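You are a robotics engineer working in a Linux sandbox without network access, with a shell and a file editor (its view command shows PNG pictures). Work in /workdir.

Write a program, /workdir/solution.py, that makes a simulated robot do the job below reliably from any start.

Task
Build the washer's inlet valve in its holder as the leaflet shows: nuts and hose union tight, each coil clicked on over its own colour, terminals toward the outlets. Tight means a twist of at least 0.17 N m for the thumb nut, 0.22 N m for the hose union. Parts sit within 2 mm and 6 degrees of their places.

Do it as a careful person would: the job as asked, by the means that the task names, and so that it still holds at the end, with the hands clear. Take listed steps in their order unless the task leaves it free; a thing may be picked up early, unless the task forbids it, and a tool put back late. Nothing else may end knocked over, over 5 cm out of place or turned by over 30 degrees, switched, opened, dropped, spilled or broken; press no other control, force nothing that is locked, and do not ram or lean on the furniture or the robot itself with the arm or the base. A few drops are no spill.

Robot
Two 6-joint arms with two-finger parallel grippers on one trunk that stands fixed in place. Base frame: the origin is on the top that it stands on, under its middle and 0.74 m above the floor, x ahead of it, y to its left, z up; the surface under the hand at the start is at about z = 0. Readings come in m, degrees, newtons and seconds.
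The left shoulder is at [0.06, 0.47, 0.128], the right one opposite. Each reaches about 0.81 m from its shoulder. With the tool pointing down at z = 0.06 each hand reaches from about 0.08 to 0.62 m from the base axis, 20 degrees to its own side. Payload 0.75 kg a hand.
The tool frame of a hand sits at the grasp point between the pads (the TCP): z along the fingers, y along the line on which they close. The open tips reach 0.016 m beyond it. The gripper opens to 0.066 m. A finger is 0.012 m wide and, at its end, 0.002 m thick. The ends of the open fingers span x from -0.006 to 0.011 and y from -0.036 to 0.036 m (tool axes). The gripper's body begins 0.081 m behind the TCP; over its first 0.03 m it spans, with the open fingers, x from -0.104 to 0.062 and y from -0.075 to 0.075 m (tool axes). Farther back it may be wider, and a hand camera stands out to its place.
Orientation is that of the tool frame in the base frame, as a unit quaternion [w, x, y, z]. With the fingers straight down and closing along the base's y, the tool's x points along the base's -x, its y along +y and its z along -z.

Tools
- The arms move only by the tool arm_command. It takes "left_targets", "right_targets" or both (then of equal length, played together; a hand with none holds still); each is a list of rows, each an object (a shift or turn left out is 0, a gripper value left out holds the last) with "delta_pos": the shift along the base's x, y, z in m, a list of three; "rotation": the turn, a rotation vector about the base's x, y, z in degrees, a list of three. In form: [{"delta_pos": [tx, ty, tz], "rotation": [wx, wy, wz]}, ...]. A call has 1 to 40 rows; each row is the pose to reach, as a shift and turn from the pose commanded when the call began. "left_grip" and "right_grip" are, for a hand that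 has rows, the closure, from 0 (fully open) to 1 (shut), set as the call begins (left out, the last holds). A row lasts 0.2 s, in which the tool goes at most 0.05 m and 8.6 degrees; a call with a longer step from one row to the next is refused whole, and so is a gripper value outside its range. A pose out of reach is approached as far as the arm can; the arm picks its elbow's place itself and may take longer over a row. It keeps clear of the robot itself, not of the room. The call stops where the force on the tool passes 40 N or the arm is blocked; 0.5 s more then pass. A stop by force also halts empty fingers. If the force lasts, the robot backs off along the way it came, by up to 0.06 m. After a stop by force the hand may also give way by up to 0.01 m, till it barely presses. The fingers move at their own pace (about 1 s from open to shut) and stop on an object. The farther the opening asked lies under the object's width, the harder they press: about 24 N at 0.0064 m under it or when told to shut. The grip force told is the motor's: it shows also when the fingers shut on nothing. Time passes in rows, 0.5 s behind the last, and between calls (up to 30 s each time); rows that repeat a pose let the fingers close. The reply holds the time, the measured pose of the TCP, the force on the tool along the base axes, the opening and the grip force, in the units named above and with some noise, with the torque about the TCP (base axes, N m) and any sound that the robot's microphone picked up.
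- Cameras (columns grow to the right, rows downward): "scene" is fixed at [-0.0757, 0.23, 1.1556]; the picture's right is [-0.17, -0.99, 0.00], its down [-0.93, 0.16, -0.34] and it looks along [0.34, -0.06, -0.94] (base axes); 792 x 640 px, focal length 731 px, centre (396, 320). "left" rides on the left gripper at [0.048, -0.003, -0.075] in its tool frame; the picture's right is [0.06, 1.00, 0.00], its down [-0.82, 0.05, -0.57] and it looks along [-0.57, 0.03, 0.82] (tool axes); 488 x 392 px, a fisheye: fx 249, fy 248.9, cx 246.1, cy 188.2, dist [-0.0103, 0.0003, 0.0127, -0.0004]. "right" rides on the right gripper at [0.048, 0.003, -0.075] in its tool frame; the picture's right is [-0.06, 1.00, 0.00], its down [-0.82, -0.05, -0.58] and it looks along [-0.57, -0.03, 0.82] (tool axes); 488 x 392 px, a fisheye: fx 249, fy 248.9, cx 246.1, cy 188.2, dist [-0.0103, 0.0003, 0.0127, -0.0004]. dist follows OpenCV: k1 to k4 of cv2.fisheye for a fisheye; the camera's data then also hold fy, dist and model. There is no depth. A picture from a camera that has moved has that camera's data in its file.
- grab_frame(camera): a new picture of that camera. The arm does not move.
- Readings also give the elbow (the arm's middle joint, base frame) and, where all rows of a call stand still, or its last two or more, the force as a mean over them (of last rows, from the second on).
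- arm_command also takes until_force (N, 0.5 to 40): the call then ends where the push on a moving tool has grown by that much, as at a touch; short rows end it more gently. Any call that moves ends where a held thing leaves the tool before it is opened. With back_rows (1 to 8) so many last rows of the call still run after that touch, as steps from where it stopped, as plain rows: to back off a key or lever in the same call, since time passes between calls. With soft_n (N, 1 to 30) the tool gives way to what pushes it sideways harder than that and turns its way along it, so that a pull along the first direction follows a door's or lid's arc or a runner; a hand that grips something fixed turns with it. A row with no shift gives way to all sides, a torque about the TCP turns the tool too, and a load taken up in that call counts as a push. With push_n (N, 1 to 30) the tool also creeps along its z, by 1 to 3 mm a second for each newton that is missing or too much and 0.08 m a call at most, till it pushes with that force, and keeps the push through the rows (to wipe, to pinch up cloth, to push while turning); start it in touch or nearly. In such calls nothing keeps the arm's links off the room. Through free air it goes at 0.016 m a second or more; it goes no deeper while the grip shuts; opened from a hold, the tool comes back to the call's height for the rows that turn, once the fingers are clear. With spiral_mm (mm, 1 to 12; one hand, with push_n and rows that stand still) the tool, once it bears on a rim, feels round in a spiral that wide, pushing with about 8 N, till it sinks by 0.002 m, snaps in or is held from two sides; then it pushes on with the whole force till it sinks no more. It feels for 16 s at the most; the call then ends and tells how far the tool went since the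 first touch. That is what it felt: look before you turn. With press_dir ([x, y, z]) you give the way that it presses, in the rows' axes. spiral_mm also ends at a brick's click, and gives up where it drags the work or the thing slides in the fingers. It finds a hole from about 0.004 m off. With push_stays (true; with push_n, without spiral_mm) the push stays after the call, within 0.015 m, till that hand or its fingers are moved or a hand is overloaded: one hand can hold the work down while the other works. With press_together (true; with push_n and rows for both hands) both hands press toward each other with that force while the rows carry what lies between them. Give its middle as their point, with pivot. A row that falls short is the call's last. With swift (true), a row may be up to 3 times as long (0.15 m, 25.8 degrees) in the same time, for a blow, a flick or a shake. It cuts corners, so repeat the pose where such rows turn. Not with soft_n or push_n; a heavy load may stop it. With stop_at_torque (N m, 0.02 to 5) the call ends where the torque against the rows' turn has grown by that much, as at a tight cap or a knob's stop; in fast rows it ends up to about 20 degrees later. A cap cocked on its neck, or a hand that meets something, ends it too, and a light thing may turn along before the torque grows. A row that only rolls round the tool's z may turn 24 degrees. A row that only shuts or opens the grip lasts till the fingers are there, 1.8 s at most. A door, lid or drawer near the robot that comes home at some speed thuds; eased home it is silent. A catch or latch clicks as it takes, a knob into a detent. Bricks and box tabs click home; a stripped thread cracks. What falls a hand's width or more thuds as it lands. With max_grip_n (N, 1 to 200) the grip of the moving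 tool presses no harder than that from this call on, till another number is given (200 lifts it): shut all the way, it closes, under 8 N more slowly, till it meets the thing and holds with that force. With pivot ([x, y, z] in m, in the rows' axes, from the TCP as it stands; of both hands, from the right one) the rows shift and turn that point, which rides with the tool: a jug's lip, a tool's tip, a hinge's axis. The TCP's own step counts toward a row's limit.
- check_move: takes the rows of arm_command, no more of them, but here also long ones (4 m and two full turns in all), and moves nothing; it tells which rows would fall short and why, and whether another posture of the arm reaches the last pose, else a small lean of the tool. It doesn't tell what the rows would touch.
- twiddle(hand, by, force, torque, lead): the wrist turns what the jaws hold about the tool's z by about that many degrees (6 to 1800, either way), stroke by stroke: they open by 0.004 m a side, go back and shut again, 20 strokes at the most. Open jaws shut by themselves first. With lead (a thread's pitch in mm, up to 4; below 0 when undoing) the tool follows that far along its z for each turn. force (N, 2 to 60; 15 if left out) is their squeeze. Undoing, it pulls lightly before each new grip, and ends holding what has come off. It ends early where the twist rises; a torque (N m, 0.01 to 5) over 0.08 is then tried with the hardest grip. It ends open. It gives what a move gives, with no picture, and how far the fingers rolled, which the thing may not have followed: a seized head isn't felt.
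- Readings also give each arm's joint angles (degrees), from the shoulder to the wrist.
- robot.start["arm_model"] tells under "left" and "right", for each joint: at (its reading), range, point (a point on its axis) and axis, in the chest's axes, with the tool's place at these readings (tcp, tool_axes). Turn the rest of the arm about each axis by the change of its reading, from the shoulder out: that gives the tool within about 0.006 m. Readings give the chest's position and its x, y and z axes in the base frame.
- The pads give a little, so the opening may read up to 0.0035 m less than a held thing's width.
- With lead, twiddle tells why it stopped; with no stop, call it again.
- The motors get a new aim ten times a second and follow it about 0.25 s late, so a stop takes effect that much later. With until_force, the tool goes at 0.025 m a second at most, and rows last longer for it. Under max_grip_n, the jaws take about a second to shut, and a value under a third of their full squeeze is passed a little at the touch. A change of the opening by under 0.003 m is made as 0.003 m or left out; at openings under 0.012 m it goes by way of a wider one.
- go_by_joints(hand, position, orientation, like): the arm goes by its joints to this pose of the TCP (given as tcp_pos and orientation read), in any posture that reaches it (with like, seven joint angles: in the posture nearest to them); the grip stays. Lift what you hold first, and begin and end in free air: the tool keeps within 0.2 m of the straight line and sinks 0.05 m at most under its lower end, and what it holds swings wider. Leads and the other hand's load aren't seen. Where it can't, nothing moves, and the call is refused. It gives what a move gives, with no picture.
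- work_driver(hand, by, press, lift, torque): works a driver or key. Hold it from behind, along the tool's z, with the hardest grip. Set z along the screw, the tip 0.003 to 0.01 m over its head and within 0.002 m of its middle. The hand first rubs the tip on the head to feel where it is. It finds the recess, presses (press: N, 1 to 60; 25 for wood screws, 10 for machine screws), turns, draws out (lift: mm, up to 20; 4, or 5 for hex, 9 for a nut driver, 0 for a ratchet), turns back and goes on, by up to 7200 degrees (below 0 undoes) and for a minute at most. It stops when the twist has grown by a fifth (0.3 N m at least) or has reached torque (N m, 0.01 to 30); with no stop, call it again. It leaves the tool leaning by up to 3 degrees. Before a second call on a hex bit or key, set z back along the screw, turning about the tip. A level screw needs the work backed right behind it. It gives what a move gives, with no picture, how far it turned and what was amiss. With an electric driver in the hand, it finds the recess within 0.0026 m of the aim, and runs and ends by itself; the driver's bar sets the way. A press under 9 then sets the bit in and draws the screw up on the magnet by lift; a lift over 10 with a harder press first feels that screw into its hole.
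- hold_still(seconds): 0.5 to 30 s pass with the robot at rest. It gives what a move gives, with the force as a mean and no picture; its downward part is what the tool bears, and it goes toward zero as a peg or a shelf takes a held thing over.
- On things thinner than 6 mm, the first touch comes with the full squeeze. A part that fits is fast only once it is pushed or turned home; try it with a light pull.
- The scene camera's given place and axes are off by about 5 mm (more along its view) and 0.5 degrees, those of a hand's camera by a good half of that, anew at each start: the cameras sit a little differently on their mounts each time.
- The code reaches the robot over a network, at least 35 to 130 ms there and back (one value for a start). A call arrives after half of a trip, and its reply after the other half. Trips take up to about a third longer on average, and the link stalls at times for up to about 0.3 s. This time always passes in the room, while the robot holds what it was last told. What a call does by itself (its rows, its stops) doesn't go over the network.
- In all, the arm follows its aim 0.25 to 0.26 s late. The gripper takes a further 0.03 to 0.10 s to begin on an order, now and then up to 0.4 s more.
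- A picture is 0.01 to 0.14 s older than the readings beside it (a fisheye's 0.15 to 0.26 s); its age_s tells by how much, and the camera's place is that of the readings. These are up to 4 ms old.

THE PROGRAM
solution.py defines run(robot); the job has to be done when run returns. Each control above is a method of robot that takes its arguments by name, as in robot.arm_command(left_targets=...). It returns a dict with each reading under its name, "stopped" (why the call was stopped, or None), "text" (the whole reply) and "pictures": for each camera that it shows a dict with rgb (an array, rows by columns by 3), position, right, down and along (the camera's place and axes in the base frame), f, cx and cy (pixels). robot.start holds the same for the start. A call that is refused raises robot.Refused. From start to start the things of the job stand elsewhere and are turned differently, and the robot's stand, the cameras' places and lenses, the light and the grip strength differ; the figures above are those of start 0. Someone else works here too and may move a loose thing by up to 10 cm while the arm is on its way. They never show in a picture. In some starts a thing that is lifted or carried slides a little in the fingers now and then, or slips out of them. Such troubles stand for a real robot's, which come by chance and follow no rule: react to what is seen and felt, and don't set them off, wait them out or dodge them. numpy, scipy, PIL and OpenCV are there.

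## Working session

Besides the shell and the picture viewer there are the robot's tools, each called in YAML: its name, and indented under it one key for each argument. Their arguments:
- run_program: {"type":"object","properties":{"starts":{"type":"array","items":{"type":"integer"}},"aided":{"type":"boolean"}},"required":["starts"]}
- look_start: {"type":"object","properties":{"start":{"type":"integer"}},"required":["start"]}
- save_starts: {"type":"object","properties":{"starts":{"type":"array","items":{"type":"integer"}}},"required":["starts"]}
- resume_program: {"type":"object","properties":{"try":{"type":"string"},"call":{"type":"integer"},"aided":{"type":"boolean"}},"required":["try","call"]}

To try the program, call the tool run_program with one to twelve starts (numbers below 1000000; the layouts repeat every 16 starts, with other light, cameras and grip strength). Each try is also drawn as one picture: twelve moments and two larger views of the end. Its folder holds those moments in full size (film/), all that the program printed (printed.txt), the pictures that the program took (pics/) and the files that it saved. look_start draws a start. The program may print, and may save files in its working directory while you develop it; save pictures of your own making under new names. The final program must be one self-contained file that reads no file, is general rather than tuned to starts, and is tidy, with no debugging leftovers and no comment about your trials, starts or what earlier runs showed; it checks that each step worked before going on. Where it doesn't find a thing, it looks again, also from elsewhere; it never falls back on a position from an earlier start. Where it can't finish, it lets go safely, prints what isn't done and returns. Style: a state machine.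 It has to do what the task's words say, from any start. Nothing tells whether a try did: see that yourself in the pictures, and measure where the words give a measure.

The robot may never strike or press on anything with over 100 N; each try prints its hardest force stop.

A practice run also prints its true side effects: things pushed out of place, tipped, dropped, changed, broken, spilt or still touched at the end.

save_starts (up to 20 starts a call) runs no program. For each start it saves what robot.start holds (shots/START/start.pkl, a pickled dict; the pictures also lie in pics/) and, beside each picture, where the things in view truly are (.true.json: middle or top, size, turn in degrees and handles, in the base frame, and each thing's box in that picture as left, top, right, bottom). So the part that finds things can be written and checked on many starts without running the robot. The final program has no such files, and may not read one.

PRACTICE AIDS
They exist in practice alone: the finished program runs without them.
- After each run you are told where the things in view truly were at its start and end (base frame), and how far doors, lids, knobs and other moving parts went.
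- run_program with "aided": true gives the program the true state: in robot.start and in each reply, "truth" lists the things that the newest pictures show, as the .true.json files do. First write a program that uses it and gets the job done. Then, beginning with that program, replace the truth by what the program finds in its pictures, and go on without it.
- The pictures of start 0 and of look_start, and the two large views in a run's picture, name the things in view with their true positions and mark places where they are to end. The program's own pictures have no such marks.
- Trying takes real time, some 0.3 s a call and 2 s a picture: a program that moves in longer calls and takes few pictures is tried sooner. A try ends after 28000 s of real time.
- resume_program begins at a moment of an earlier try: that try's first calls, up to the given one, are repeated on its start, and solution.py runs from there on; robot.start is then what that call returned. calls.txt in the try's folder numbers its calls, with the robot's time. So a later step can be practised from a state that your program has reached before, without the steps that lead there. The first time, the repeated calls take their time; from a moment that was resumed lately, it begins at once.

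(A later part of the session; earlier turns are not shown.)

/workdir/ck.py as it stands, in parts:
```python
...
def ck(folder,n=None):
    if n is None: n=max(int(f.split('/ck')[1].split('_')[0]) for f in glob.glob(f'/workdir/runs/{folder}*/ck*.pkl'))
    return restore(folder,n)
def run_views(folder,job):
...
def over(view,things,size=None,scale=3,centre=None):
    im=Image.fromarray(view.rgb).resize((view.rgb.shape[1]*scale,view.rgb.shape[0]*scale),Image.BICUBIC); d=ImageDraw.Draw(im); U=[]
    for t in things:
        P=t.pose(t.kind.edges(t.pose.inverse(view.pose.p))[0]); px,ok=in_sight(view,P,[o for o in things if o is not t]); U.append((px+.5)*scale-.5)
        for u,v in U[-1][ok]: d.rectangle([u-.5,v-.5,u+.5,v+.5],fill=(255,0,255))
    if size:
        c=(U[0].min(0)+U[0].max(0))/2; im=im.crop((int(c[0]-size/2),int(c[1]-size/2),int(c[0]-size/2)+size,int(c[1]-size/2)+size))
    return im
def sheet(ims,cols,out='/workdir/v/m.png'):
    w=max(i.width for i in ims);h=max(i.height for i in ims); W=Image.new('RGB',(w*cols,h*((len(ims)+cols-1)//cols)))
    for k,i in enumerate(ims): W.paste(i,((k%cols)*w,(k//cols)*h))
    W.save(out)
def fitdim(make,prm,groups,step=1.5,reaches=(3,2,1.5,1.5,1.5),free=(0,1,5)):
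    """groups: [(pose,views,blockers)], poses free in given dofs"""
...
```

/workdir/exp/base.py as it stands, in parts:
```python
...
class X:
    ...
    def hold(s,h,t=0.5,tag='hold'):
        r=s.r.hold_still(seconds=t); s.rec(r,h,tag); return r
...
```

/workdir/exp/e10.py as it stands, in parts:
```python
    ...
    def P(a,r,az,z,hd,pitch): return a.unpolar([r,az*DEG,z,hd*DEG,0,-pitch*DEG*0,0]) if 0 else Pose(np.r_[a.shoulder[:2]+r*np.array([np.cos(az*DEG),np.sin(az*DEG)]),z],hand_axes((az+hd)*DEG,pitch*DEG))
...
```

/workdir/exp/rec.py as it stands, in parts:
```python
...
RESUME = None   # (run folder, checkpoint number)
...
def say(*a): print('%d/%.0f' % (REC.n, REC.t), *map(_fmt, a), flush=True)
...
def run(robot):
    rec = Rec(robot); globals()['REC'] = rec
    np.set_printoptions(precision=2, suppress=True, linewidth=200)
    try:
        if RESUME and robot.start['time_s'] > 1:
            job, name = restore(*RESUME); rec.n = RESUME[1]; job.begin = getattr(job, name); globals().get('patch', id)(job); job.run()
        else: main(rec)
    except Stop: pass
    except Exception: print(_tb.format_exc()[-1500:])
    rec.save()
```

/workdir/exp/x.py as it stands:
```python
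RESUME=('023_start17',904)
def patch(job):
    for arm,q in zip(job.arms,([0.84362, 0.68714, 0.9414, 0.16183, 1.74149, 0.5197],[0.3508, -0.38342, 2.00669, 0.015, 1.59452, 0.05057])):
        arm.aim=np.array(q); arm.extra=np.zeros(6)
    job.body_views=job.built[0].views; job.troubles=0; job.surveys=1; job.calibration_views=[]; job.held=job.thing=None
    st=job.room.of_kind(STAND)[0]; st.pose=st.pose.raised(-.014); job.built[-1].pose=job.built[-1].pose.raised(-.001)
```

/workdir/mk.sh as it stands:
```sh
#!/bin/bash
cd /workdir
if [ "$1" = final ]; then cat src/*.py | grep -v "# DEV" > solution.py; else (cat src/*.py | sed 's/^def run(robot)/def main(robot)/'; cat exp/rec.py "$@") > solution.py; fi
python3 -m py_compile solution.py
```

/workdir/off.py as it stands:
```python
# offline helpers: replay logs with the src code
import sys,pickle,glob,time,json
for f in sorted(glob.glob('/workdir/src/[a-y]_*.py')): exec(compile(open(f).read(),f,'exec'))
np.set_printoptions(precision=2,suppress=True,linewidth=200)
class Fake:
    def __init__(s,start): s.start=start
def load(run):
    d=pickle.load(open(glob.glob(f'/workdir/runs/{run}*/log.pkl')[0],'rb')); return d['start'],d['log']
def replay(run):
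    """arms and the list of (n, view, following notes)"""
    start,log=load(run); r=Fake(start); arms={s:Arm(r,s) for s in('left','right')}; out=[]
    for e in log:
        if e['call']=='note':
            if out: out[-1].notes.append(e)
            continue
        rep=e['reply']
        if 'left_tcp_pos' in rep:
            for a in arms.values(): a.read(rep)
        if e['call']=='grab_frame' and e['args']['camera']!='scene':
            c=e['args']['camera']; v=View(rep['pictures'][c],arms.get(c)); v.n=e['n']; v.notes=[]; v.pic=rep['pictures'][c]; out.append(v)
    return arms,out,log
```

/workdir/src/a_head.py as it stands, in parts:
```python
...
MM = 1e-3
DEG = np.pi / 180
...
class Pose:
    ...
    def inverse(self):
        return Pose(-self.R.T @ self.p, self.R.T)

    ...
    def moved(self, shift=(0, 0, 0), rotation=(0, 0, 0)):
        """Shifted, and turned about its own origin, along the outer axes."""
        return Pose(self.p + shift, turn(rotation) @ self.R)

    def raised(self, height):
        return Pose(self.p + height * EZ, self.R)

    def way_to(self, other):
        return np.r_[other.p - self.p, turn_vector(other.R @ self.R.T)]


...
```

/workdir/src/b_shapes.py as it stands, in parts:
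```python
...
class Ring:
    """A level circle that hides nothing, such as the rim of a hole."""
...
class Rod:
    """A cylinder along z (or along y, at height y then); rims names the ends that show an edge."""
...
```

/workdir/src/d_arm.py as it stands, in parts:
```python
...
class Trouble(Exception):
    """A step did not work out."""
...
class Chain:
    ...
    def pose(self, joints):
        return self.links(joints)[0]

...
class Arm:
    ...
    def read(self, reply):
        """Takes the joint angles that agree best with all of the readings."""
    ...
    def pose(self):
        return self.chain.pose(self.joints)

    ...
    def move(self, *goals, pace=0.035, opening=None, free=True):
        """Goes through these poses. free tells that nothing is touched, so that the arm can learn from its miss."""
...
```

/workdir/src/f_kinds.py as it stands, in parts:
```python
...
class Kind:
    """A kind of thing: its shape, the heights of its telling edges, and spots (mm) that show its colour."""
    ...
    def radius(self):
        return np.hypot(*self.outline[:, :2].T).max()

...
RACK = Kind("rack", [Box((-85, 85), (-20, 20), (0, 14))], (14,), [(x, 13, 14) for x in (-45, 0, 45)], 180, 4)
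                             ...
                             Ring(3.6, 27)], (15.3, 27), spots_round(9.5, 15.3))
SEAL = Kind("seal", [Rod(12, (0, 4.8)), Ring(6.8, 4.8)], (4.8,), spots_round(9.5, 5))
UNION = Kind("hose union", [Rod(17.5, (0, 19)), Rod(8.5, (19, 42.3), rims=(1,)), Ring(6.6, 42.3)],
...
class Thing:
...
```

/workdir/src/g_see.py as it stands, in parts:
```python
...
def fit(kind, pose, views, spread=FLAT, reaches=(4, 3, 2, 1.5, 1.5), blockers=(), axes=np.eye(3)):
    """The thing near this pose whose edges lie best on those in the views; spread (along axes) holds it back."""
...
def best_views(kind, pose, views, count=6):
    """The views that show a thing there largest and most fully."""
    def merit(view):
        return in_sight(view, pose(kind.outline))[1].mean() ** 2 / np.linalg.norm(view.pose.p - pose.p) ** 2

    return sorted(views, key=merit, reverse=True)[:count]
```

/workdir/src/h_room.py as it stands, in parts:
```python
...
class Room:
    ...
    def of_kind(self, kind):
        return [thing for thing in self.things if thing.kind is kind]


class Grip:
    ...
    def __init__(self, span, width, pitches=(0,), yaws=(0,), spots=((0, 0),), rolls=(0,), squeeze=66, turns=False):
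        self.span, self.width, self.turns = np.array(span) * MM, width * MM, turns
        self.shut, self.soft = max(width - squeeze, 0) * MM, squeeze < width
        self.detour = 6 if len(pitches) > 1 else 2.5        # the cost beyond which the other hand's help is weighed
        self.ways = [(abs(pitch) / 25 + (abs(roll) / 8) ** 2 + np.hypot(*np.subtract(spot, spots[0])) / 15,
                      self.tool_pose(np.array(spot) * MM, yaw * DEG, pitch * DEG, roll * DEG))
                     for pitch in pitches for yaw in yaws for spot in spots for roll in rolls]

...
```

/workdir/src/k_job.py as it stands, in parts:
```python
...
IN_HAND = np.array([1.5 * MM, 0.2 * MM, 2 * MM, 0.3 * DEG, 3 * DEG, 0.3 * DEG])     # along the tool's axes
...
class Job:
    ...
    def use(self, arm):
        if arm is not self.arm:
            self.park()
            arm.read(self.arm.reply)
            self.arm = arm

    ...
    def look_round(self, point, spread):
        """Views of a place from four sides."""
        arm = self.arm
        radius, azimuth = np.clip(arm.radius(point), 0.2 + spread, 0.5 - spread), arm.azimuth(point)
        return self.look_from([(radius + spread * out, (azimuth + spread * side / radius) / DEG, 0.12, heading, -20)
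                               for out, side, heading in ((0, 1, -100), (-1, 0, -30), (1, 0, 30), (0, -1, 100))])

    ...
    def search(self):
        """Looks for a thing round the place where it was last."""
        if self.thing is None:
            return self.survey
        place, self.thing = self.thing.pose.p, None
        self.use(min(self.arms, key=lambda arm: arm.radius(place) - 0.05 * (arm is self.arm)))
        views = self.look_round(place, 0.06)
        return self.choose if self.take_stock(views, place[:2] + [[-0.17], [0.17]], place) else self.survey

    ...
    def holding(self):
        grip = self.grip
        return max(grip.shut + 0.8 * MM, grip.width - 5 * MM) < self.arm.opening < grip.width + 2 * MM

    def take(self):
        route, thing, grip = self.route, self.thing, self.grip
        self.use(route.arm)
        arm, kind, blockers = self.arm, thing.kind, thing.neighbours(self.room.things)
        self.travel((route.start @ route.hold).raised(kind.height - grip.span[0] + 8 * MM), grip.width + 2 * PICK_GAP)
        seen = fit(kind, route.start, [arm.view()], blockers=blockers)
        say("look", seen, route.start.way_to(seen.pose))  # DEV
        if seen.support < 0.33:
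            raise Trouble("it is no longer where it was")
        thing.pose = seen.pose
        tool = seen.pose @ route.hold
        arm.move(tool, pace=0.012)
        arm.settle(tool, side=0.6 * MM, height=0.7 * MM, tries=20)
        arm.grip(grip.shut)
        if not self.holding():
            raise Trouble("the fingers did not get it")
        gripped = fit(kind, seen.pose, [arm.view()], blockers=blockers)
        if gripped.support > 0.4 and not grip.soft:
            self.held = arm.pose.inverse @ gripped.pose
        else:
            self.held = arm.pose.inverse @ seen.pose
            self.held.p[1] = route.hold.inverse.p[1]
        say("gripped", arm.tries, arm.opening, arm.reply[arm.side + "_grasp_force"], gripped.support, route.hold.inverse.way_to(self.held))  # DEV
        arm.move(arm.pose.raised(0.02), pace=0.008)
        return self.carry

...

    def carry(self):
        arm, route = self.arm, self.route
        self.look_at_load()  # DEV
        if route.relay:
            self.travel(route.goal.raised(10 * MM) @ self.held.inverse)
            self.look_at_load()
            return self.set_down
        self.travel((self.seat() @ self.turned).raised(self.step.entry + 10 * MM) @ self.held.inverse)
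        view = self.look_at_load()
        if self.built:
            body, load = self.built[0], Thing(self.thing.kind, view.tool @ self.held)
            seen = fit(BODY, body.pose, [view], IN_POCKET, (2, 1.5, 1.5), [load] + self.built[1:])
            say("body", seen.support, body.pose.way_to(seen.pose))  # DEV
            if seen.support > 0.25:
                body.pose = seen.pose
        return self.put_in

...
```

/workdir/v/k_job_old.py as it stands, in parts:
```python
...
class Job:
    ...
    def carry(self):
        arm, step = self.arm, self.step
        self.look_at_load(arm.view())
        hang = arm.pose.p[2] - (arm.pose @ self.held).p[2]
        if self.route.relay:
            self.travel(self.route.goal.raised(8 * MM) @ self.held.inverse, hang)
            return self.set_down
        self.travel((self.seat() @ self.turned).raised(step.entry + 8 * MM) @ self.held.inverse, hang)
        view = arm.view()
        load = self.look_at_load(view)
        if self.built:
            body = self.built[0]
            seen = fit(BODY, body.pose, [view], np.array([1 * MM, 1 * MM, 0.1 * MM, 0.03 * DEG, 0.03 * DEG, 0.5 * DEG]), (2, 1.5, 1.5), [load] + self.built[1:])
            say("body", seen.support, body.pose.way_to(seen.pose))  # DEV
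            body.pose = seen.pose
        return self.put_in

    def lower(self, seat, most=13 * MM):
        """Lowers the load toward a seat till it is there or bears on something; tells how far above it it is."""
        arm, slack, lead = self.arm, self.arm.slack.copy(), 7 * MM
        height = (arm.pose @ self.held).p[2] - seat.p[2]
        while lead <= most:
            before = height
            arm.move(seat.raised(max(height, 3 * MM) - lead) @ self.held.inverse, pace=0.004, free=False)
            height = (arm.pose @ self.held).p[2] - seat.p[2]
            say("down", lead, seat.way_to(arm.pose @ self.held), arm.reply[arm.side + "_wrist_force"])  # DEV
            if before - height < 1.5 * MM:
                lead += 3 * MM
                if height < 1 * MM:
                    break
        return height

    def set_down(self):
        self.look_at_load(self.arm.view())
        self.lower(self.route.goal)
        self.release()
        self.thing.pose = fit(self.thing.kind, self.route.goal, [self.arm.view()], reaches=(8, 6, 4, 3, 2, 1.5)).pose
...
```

View /workdir/v/m.png

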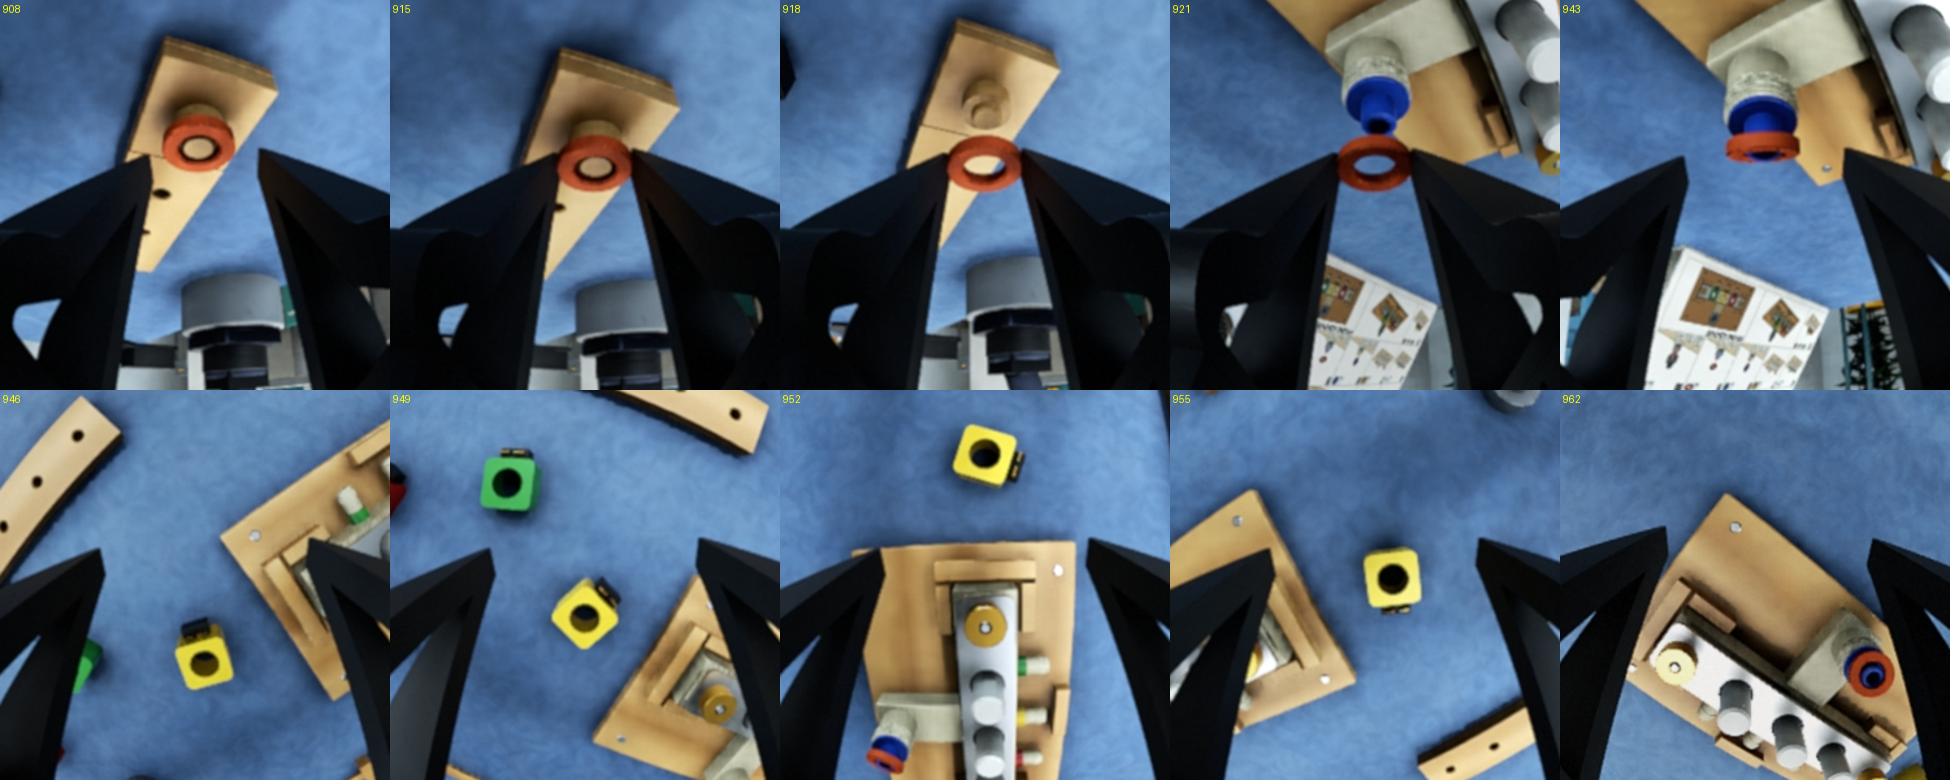

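```bash
cd /workdir && cat > t8.py <<'E'
from ck import *
job,name=ck('024_start17',917) if glob.glob('runs/024*/ck917*') else ck('024_start17',916); V=run_views('024_start17',job); held=job.held
ims=[]
for n in (908,915,918,921):
    v=V[n]; t=Thing(SEAL,v.tool@held if n>908 else job.thing.pose); ims.append(over(v,[t],480,6))
sheet(ims,4)
E
ls runs/024_start17 | grep ck | tr '\n' ' '; OMP_NUM_THREADS=1 python3 t8.py
```

```text
ck904_choose.pkl ck916_carry.pkl ck921_put_in.pkl ck937_let_go.pkl ck940_check.pkl ck955_recover.pkl ck958_search.pkl ck971_put_in.pkl 
```

View /workdir/v/m.png

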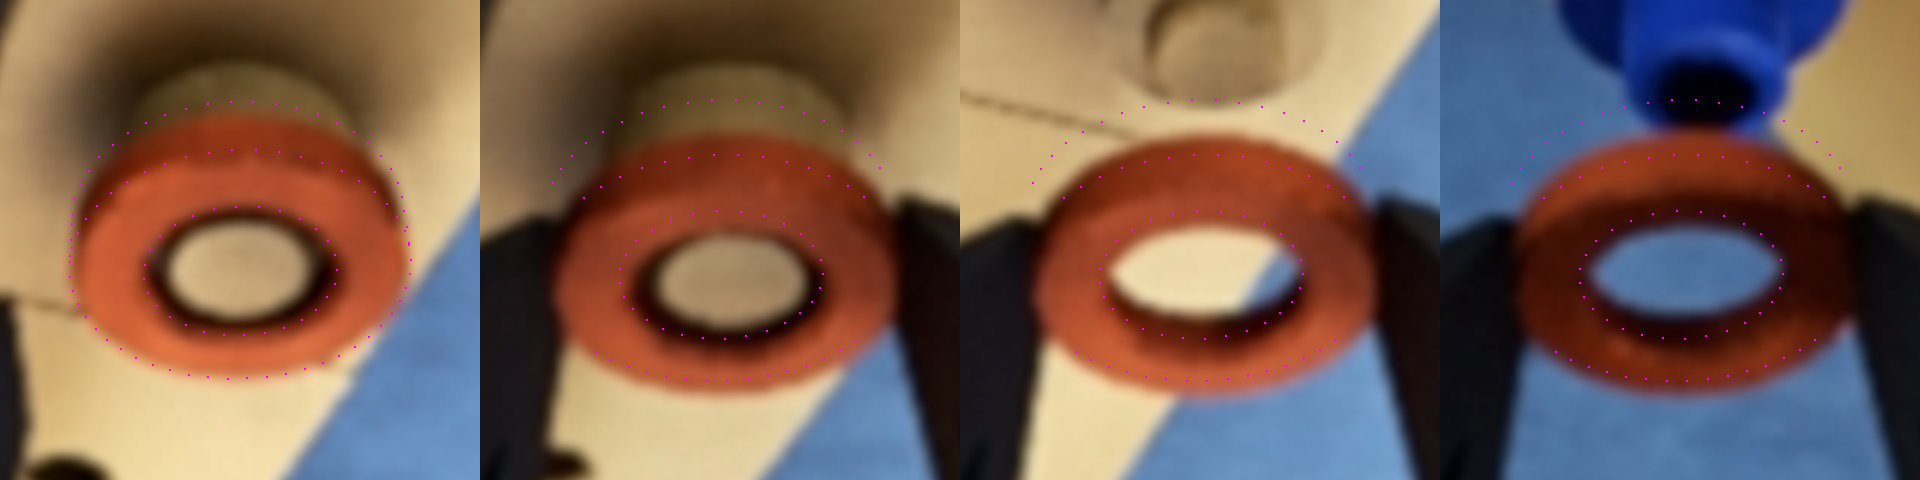

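```bash
cd /workdir && cat > t8.py <<'E'
from ck import *
job,name=ck('024_start17',916); V=run_views('024_start17',job); held=job.held; P=job.thing.pose
sv=best_views(SEAL,P,job.views,5)
mk=lambda R,ri,z0,z1:[Rod(R,(z0,z1)),Ring(ri,z1)]
prm=dict(R=12,ri=6.8,z0=0,z1=4.8)
p,(Q,)=fitdim(mk,prm,[(P,sv+[V[908]],[])],reaches=(3,3,2,2,1.5,1.5))
k=Kind('s',mk(**p),(4.8,),[]); ims=[over(v,[Thing(k,Q)],480,6) for v in sv[:3]+[V[908]]]
p2,Qs=fitdim(mk,p,[((V[n].tool@held).moved(V[n].tool.R@(-1.5*MM,0,0)),[V[n]],[]) for n in (915,918,921)],reaches=(3,3,2,2,1.5,1.5))
k=Kind('s',mk(**p2),(4.8,),[]); ims+=[over(V[n],[Thing(k,q)],480,6) for n,q in zip((915,918,921),Qs)]
print(P.way_to(Q)*1000,P.way_to(Qs[0])*1000)
sheet(ims,4)
E
OMP_NUM_THREADS=1 python3 t8.py
```

```text
{'R': 11.91, 'ri': 7.09, 'z0': 1.01, 'z1': 4.91} [array([ 149.77, -195.06,   21.93])]
{'R': 11.81, 'ri': 6.78, 'z0': 1.05, 'z1': 4.64} [array([ 149.61, -193.74,   22.58]), array([ 150.36, -193.11,   44.15]), array([364.26,  79.78,  85.99])]
[-0.07 -0.11  0.   -0.   -0.   -0.01] [-0.23  1.21  0.64  0.    0.    0.02]
```

View /workdir/v/m.png

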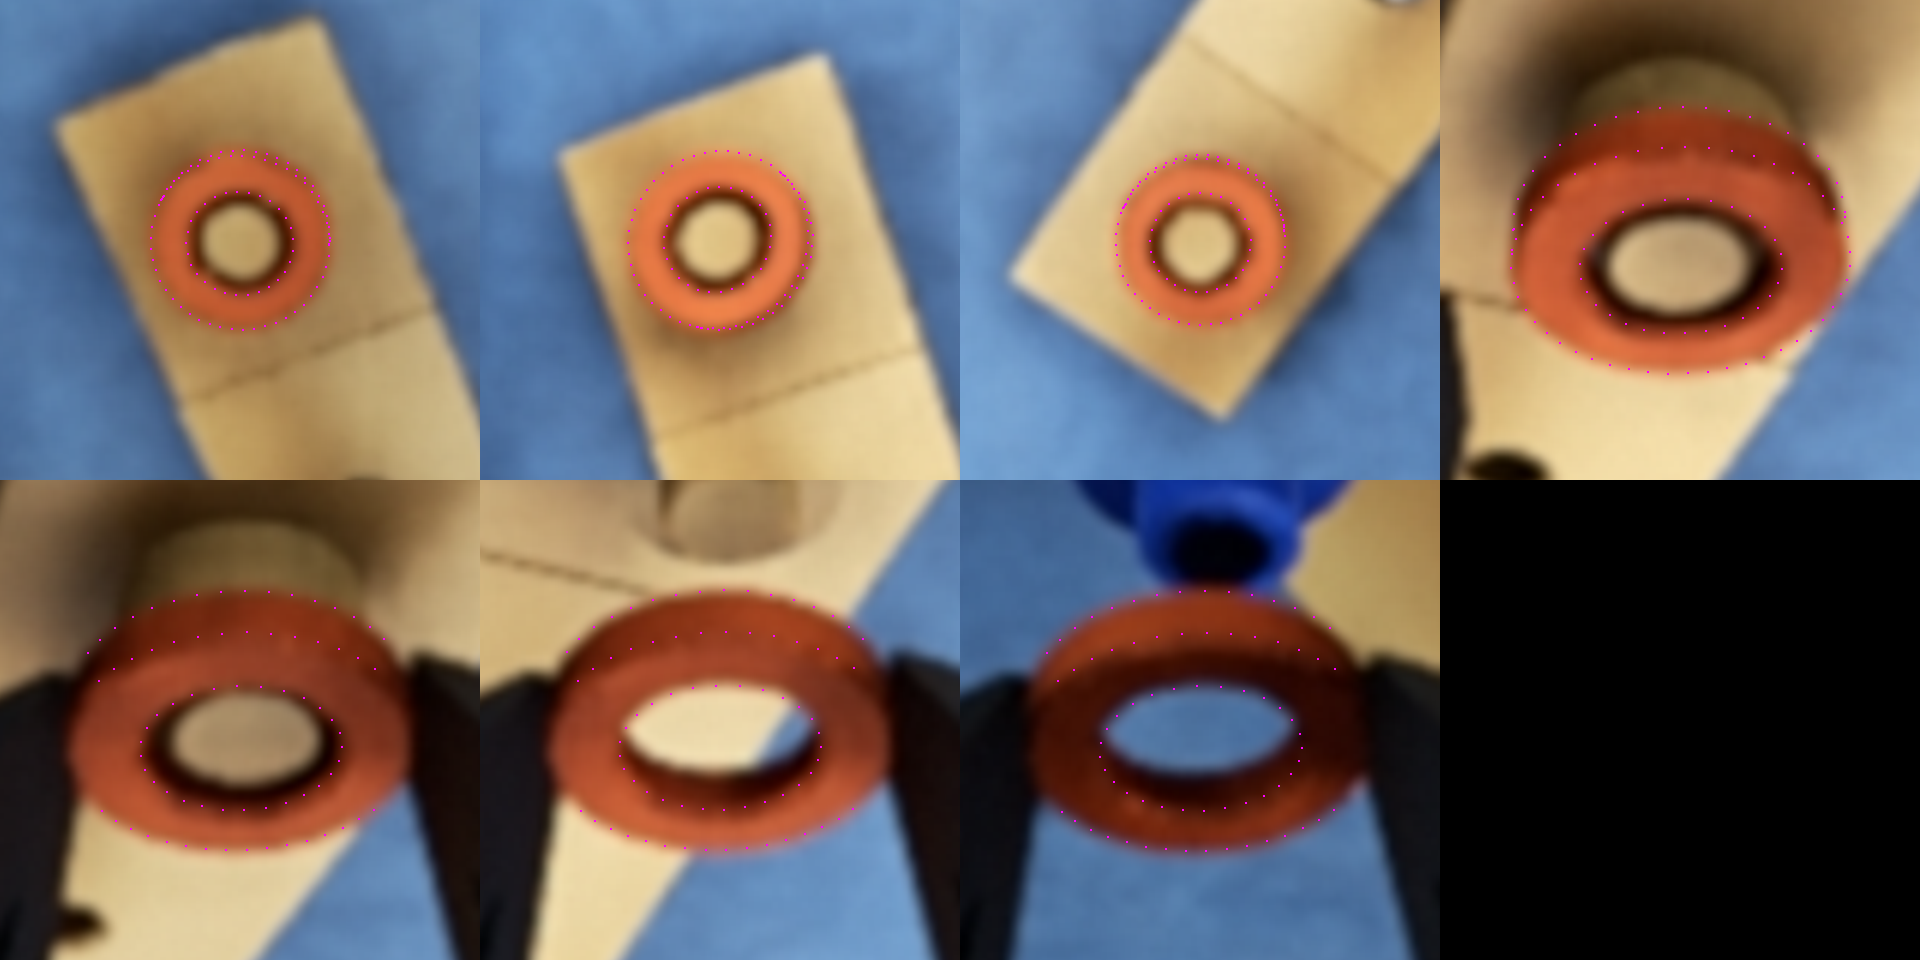

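```bash
cd /workdir && cat > t8.py <<'E'
from ck import *
job,name=ck('024_start17',916); V=run_views('024_start17',job); held=job.held; P=job.thing.pose
rack=job.room.of_kind(RACK)[0]; ims=[]
for n in (908,915,918):
    v=V[n]; t=fit(RACK,rack.pose,[v],np.array([10*MM,10*MM,.01*MM,.001,.001,.001]),blockers=[job.thing]); print(n,t.support,rack.pose.way_to(t.pose)*1000,np.degrees(v.joints))
    peg=Kind('p',[Rod(5,(0,5),rims=(1,))],(5,),[]); t=fit(peg,P,[v]); print('   peg',t.support,P.way_to(t.pose)*1000)
    ims.append(over(v,[Thing(peg,P),rack],640,4))
sheet(ims,3)
_,log=load('024_start17'); a=job.arm
for e in log:
    if 907<=e['n']<=916:
        a.read(e['reply']) if 'left_tcp_pos' in e['reply'] else 0; print(e['n'],e['call'],a.pose.p*1000,a.opening,e['reply'].get('right_wrist_force'))
E
OMP_NUM_THREADS=1 python3 t8.py
```

```text
908 0.6462133019703848 [-0.08  0.47 -0.    0.06 -0.04 -0.3 ] [ 55.16  -8.01 140.62  36.55  45.51 -88.49]
   peg 0.6451272125131604 [ 0.22 -0.36 -0.02 -0.05 -0.02 -0.  ]
915 0.5854015136792731 [-0.41  0.91 -0.    0.02 -0.02 -0.33] [ 55.11  -6.75 141.41  38.42  43.19 -90.6 ]
   peg 0.5496668769710933 [-0.29  0.32 -0.02 -0.05 -0.03 -0.  ]
918 0.5143078912863391 [-0.35  1.28 -0.    0.07  0.01 -0.17] [ 55.1  -10.28 139.7   35.26  47.14 -86.59]
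   peg 0.39113735646150144 [-0.47  0.14 -0.    0.01  0.    0.  ]
907 hold_still [ 150.65 -198.71   49.26] 0.0335 [1.0, 3.9, -2.4]
908 grab_frame [ 150.65 -198.71   49.26] 0.0335 None
909 arm_command [ 150.9  -198.37   40.38] 0.0335 [0.3, 0.3, -1.9]
910 arm_command [ 150.81 -198.01   40.64] 0.0335 [0.0, 0.9, -1.0]
911 arm_command [ 151.33 -198.45   40.5 ] 0.0335 [1.0, 1.4, -1.5]
912 arm_command [ 151.89 -197.83   41.26] 0.0335 [-0.7, 0.4, -0.9]
913 arm_command [ 151.77 -197.37   41.54] 0.0227 [0.9, 0.6, 0.1]
914 hold_still [ 151.95 -197.29   41.46] 0.0227 [0.8, 0.9, -0.3]
915 grab_frame [ 151.95 -197.29   41.46] 0.0227 None
916 arm_command [ 152.46 -196.94   63.  ] 0.0227 [-1.4, -2.0, -0.8]
```

View /workdir/v/m.png

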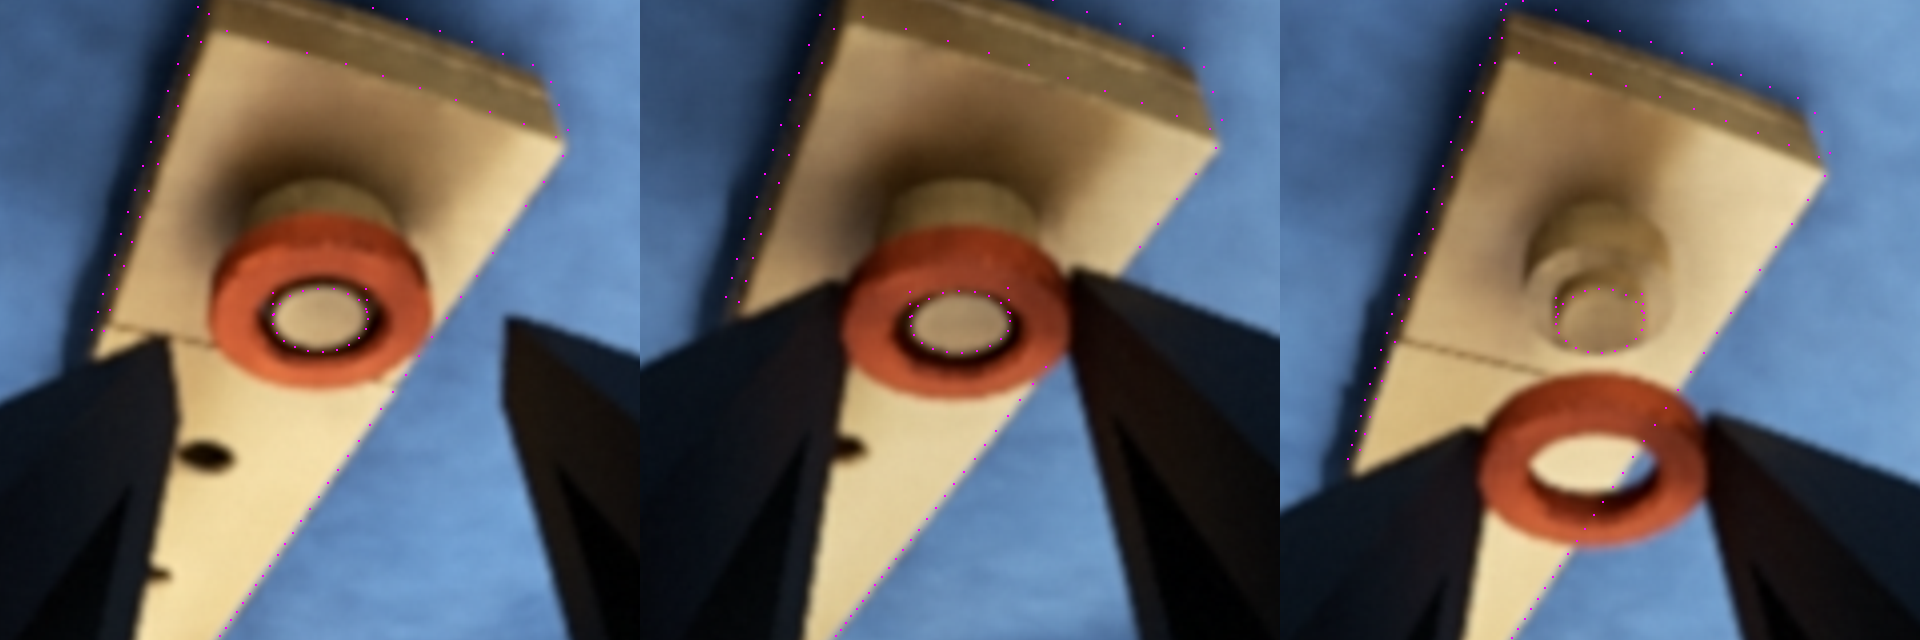

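```bash
cd /workdir && python3 - <<'E'
s=open('src/f_kinds.py').read()
s=s.replace('[Rod(12, (0, 4.8)), Ring(6.8, 4.8)]','[Rod(11.9, (0.9, 4.8)), Ring(6.9, 4.8)]')
open('src/f_kinds.py','w').write(s)
s=open('src/k_job.py').read()
a=s.index('        gripped = fit(kind, seen.pose'); b=s.index('    def carry')
s=s[:a]+'''        view = arm.view()
        gripped = fit(kind, seen.pose, [view], blockers=blockers)
        self.held = view.tool.inverse @ (gripped if gripped.support > 0.3 else seen).pose
        self.held_look = self.load_in(view, self.held, (0,), blockers).pose
        say("gripped", arm.tries, arm.opening, arm.reply[arm.side + "_grasp_force"], gripped.support, route.hold.inverse.way_to(self.held), self.held.way_to(self.held_look))  # DEV
        arm.move(arm.pose.raised(0.02), pace=0.008)
        return self.carry

    def load_in(self, view, held, slides, blockers=()):
        """The load in the tool's frame, as this view alone shows it."""
        seen = max((fit(self.thing.kind, (view.tool @ held).raised(-slide * MM), [view], IN_HAND, blockers=blockers,
                        axes=view.tool.R) for slide in slides), key=lambda thing: thing.support)
        return Thing(seen.kind, view.tool.inverse @ seen.pose, seen.support)

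    def look_at_load(self):
        """Makes sure that the load is still there, and follows it where it has slid; gives the view."""
        view = self.arm.view()
        if not self.holding():
            raise Trouble("it slipped out of the fingers")
        seen = self.load_in(view, self.held_look, (0, 3, 6))
        slid = self.held_look.way_to(seen.pose)
        say("in hand", seen.support, self.arm.opening, slid)  # DEV
        if seen.support > 0.35 and np.abs(slid[[0, 2, 4]] / (1.5 * MM, 2.5 * MM, 3 * DEG)).max() > 1:
            self.held, self.held_look = self.held.moved(slid[:3], slid[3:]), seen.pose
            say("SLID")  # DEV
        return view

'''+s[b:]
s=s.replace('''        """Views of a place from four sides."""
        arm = self.arm
''','''        """Views of a place from four sides."""
        self.use(min(self.arms, key=lambda arm: arm.radius(point) - 0.05 * (arm is self.arm)))
        arm = self.arm
''').replace('''        self.use(min(self.arms, key=lambda arm: arm.radius(place) - 0.05 * (arm is self.arm)))
''','')
open('src/k_job.py','w').write(s)
s=open('src/h_room.py').read()
s=s.replace("self.shut, self.soft = max(width - squeeze, 0) * MM, squeeze < width","self.shut = max(width - squeeze, 0) * MM")
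open('src/h_room.py','w').write(s)
s=open('exp/rec.py').read()
s=s.replace("rec.n = RESUME[1];","rec.n = RESUME[1]; job.__dict__.pop('survey', 0);")
open('exp/rec.py','w').write(s)
E
./mk.sh exp/x.py
```

```text
(no output)
```

resume_program:
  try: "023_start17"
  call: 904

```text
start 17: the program ran to its end; ended at 3350 s after 1054 calls; force stops 0; side effects: none; picture: runs/025_start17/film.png
truly, at the start (base frame, m): valve body middle [0.459, 0.303, 0.024], turned -87.0 degrees; diaphragm middle [0.278, 0.252, 0.008], turned -128.0 degrees; plunger middle [0.124, -0.069, 0.02], turned -84.0 degrees; guide tube middle [0.363, 0.253, 0.021], turned -96.0 degrees; diaphragm middle [0.207, 0.215, 0.008], turned -105.0 degrees; plunger middle [0.128, -0.109, 0.02], turned -84.0 degrees; guide tube middle [0.352, 0.307, 0.021], turned -86.0 degrees; diaphragm middle [0.146, 0.367, 0.008], turned -70.0 degrees; plunger middle [0.133, -0.148, 0.02], turned -84.0 degrees; guide tube middle [0.338, 0.386, 0.021], turned -91.0 degrees; clamp plate middle [0.491, -0.103, 0.016], turned -88.0 degrees; inlet strainer middle [0.215, 0.439, 0.014], turned -122.0 degrees; seal ring middle [0.138, -0.195, 0.025], turned -84.0 degrees; red coil middle [0.277, -0.262, 0.013], turned -107.0 degrees; yellow coil middle [0.284, -0.09, 0.013], turned -109.0 degrees; green coil middle [0.233, -0.17, 0.013], turned -69.0 degrees
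truly, at the end (base frame, m): valve body middle [0.31, 0.079, 0.036], turned -90.0 degrees; guide tube middle [0.291, 0.12, 0.052], turned -68.0 degrees; guide tube middle [0.291, 0.04, 0.052], turned -102.0 degrees; clamp plate middle [0.291, 0.08, 0.042], turned -90.0 degrees; red coil middle [0.277, -0.262, 0.013], turned -107.0 degrees; yellow coil middle [0.287, 0.079, 0.057], turned -90.0 degrees; green coil middle [0.233, -0.17, 0.013], turned -69.0 degrees; thumb nut middle [0.29, 0.159, 0.052], turned 28.0 degrees; thumb nut middle [0.291, -0.001, 0.052], turned 109.0 degrees; hose union middle [0.353, 0.079, 0.071], turned -72.0 degrees; plunger block middle [0.131, -0.132, 0.013], turned -84.0 degrees; plate rest middle [0.488, -0.103, 0.007], turned -88.0 degrees; leaflet middle [0.644, 0.444, 0.133], turned -90.0 degrees
-0.02  8.7 ] 0.0347 [0.03, -0.2, 0.05] []
1022/1638 regrip 2 [-0.2   0.03  7.86] 0.0348
1023/1644 stroke True -319.41 [-0.43 -0.43  6.48] 0.0348 [-0.15, 0.05, 0.05] []
1026/1650 regrip 0 [-0.17 -0.48  6.98] 0.0341
1027/1656 stroke True -319.89 [-0.35 -0.56  5.47] 0.0341 [-0.2, -0.24, 0.04] []
1031/1664 regrip 1 [ 0.16 -0.6   5.16] 0.0348
1032/1667 stroke False -143.60 [ 0.31 -0.9   4.5 ] 0.0348 [-0.16, -0.18, -0.3] ['stopped in row 14 (left hand): the torque grew by the amount asked; the commanded pose is ']
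1041/1679 regrip 6 [-0.58 -0.13  4.36] 0.0347
1042/1680 tight -3.58 [-0.29, 0.14, -0.16] ['stopped in row 3 (left hand): the torque grew by the amount asked; the commanded pose is n']
1045/1683 regrip 0 [-0.39 -0.44  4.36] 0.0348
1046/1686 tighter 17.90 [-0.18, -0.04, -0.24] ['stopped in row 7 (left hand): the torque grew by the amount asked; the commanded pose is n']
1052/1692 placed 0.33 [-0.4 0.5 -0.9 | -0.2 0.5 -0.0]
1052/1692 == middle coil right 0.86 relay r 0.45 0.49 lean [ 0. -0.]
1056/1706 look coil [299.5 -90.1   0.1] y-109.0 s0.79 [0.2 0.4 0.0 | -0.0 -0.0 -0.3]
1063/1713 gripped 3 0.0293 24.20 0.83 [-0.2 0.2 0.6 | 0.0 0.2 0.4] [-0.2 0.0 0.0 | -0.0 -0.7 0.0]
1066/1717 in hand 0.84 0.0293 [-0.0 -0.0 0.0 | 0.0 -0.2 -0.0]
1069/1722 in hand 0.85 0.0293 [-0.0 0.0 -0.0 | 0.0 -0.2 -0.0]
1072/1728 down 0.01 [-0.2 1.1 0.3 | 0.4 -0.2 0.1] [-0.8, -4.7, 3.4]
1077/1735 relayed coil [174.3  10.9   0. ] y-90.2 s0.68 [0.3 0.9 0.0 | 0.0 -0.0 0.0]
1077/1735 == middle coil left 0.72  r 0.47 0.46 lean [ 0. -0.]
1081/1747 look coil [174.   11.    0.1] y-90.2 s0.86 [-0.3 0.0 0.1 | 0.0 -0.0 -0.0]
1091/1758 gripped 6 0.0293 24.30 0.83 [-0.5 0.1 -0.2 | 0.4 -0.1 -0.1] [-0.1 -0.0 -0.2 | -0.0 -0.4 0.0]
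1094/1762 in hand 0.87 0.0293 [-0.0 -0.0 0.0 | -0.0 -0.0 -0.0]
1097/1766 in hand 0.88 0.0293 [-0.0 -0.0 0.0 | -0.0 -0.1 0.0]
1097/1766 body 0.57 [-0.3 -0.5 -0.0 | 0.0 -0.0 0.5]
1103/1775 hover 5 [0.4 -0.4 31.0 | -0.2 -0.3 0.1]
1105/1778 dip [-0.5 0.7 25.3 | 0.5 0.2 0.1] [-0.9, 2.6, -1.5]
1110/1787 down 0.01 [0.4 -0.5 -0.4 | -0.3 -0.1 0.1] [-0.9, -0.4, 5.4]
1111/1790 press [0.7 -0.6 0.1 | -1.2 -0.6 0.0] [-4.8, 8.0, 27.1] ['heard: snap']
1112/1792 after [0.8 -0.7 0.1 | -1.3 -0.6 -0.1] [-4.2, 8.6, 25.9] []
1118/1799 placed 0.88 [0.4 -0.3 1.0 | 0.2 -0.6 0.1]
left coil: not found
left coil: not found
left coil: not found
left coil: not found
left coil: not found
left coil: not found
left coil: not found
left coil: not found
left coil: not found
Not done: left coil, right coil
```

```bash
cd /workdir && head -42 runs/025_start17/printed.txt | cut -c1-190; ls runs/025_start17 | grep ck | tr '\n' ' '
```

```text
904/0 == seal right 2.87  r 0.29 0.63 lean [  0. -25.]
908/1465 look seal [ 150.  -195.1   21.9] y120.0 s0.69 [0.4 0.1 -0.1 | -0.0 -0.0 -0.0]
916/1473 gripped 4 0.0227 6.00 0.11 [1.1 -0.0 0.3 | -0.1 0.2 -0.0] [0.4 0.1 -1.0 | 0.0 -4.2 -0.0]
919/1477 in hand 0.46 0.0227 [-0.1 0.1 -0.9 | 0.0 -2.2 -0.0]
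922/1483 in hand 0.42 0.0227 [-0.1 0.1 -0.6 | 0.0 -2.6 -0.0]
922/1483 body 0.53 [0.1 0.1 -0.0 | 0.0 -0.0 -0.3]
924/1486 hover 1 [-0.1 0.1 14.3 | 0.2 -0.3 0.5]
926/1490 dip [-0.3 -0.7 9.8 | -0.4 -0.1 0.6] [-1.3, -0.9, 0.4]
932/1502 down 0.016 [2.1 3.1 1.7 | 1.3 -0.7 -0.2] [2.1, 3.4, 7.7]
938/1508 placed 0.36 [0.0 0.2 -1.1 | -0.0 -0.1 0.0]
938/1508 == hose union right 0.39 relay r 0.41 0.49 lean [ 0. -0.]
941/1516 look hose union [ 380.3 -219.7   -0.2] y45.0 s0.46 [-0.2 -0.2 0.1 | -0.0 0.0 0.0]
949/1525 gripped 4 0.0343 23.90 0.52 [0.2 0.1 -0.5 | -0.1 0.1 -0.1] [0.2 0.0 -0.4 | 0.1 -0.1 -0.0]
952/1528 in hand 0.57 0.0343 [0.0 0.0 -0.1 | 0.1 -0.1 0.0]
955/1535 in hand 0.63 0.0342 [0.0 0.0 -0.3 | 0.1 -0.3 0.0]
958/1540 down 0.01 [0.5 1.8 0.1 | 0.7 -0.2 0.3] [1.5, 3.7, 2.3]
963/1547 relayed hose union [174.2  11.8   0.1] y74.6 s0.57 [0.2 1.8 0.1 | -0.0 0.0 0.0]
963/1547 == hose union left 0.39  r 0.47 0.49 lean [ 0. -0.]
967/1560 look hose union [174.5  12.    0.2] y-75.4 s0.58 [0.3 0.2 0.1 | 0.0 0.0 -0.0]
972/1566 gripped 1 0.0345 24.40 0.43 [0.7 0.3 0.3 | 0.1 0.3 0.2] [0.0 -0.0 -1.0 | -0.1 -0.8 -0.0]
975/1569 in hand 0.54 0.0343 [0.1 0.0 -0.1 | -0.1 0.0 -0.0]
978/1574 in hand 0.59 0.0343 [0.4 0.0 0.1 | 0.0 0.6 0.0]
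978/1574 body 0.44 [0.1 0.2 -0.0 | 0.0 0.0 -0.0]
993/1593 hover 14 [0.4 -0.4 19.0 | -0.3 -0.2 1.2]
994/1594 dip [-0.1 -0.0 13.4 | 0.2 0.2 1.1] [-0.5, 0.7, 1.7]
997/1600 down 0.013 [1.0 -1.9 4.1 | -0.7 -0.6 -0.1] [-3.9, 4.8, 10.3]
hose union: it does not go in
1000/1603 in hand 0.49 0.0342 [0.6 -0.1 -0.2 | -0.4 1.3 0.0]
1003/1607 in hand 0.46 0.0342 [0.7 -0.1 -0.3 | -0.4 1.3 0.0]
1003/1607 body 0.49 [0.2 0.2 -0.0 | 0.0 -0.0 0.2]
1004/1609 hover 0 [0.5 -0.3 19.5 | -0.2 -0.4 0.1]
1005/1610 dip [-0.3 1.2 12.7 | 0.5 0.1 0.1] [-2.2, 4.1, -0.9]
1007/1614 down 0.01 [-0.1 -0.2 0.8 | -0.2 -0.2 0.1] [-0.2, 0.9, 7.9]
1016/1624 regrip 4 [-0.22  0.22 10.28] 0.0347
1017/1630 stroke True -319.10 [-0.44 -0.02  8.7 ] 0.0347 [0.03, -0.2, 0.05] []
1022/1638 regrip 2 [-0.2   0.03  7.86] 0.0348
1023/1644 stroke True -319.41 [-0.43 -0.43  6.48] 0.0348 [-0.15, 0.05, 0.05] []
1026/1650 regrip 0 [-0.17 -0.48  6.98] 0.0341
1027/1656 stroke True -319.89 [-0.35 -0.56  5.47] 0.0341 [-0.2, -0.24, 0.04] []
1031/1664 regrip 1 [ 0.16 -0.6   5.16] 0.0348
1032/1667 stroke False -143.60 [ 0.31 -0.9   4.5 ] 0.0348 [-0.16, -0.18, -0.3] ['stopped in row 14 (left hand): the torque grew by the amount asked; the commanded pose is ']
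1041/1679 regrip 6 [-0.58 -0.13  4.36] 0.0347
ck1003_put_in.pkl ck1007_screw.pkl ck1046_let_go.pkl ck1049_check.pkl ck1052_choose.pkl ck1064_carry.pkl ck1069_set_down.pkl ck1077_choose.pkl ck1092_carry.pkl ck1097_put_in.pkl ck1110_press.pkl ck1112_let_go.pkl ck1115_check.pkl ck1118_choose.pkl ck1225_choose.pkl ck1326_choose.pkl ck1433_choose.pkl ck1540_choose.pkl ck1642_choose.pkl ck1749_choose.pkl ck1856_choose.pkl ck1957_choose.pkl ck904_choose.pkl ck917_carry.pkl ck922_put_in.pkl ck932_let_go.pkl ck935_check.pkl ck938_choose.pkl ck950_carry.pkl ck955_set_down.pkl ck963_choose.pkl ck973_carry.pkl ck978_put_in.pkl ck997_recover.pkl ck998_carry.pkl 
```

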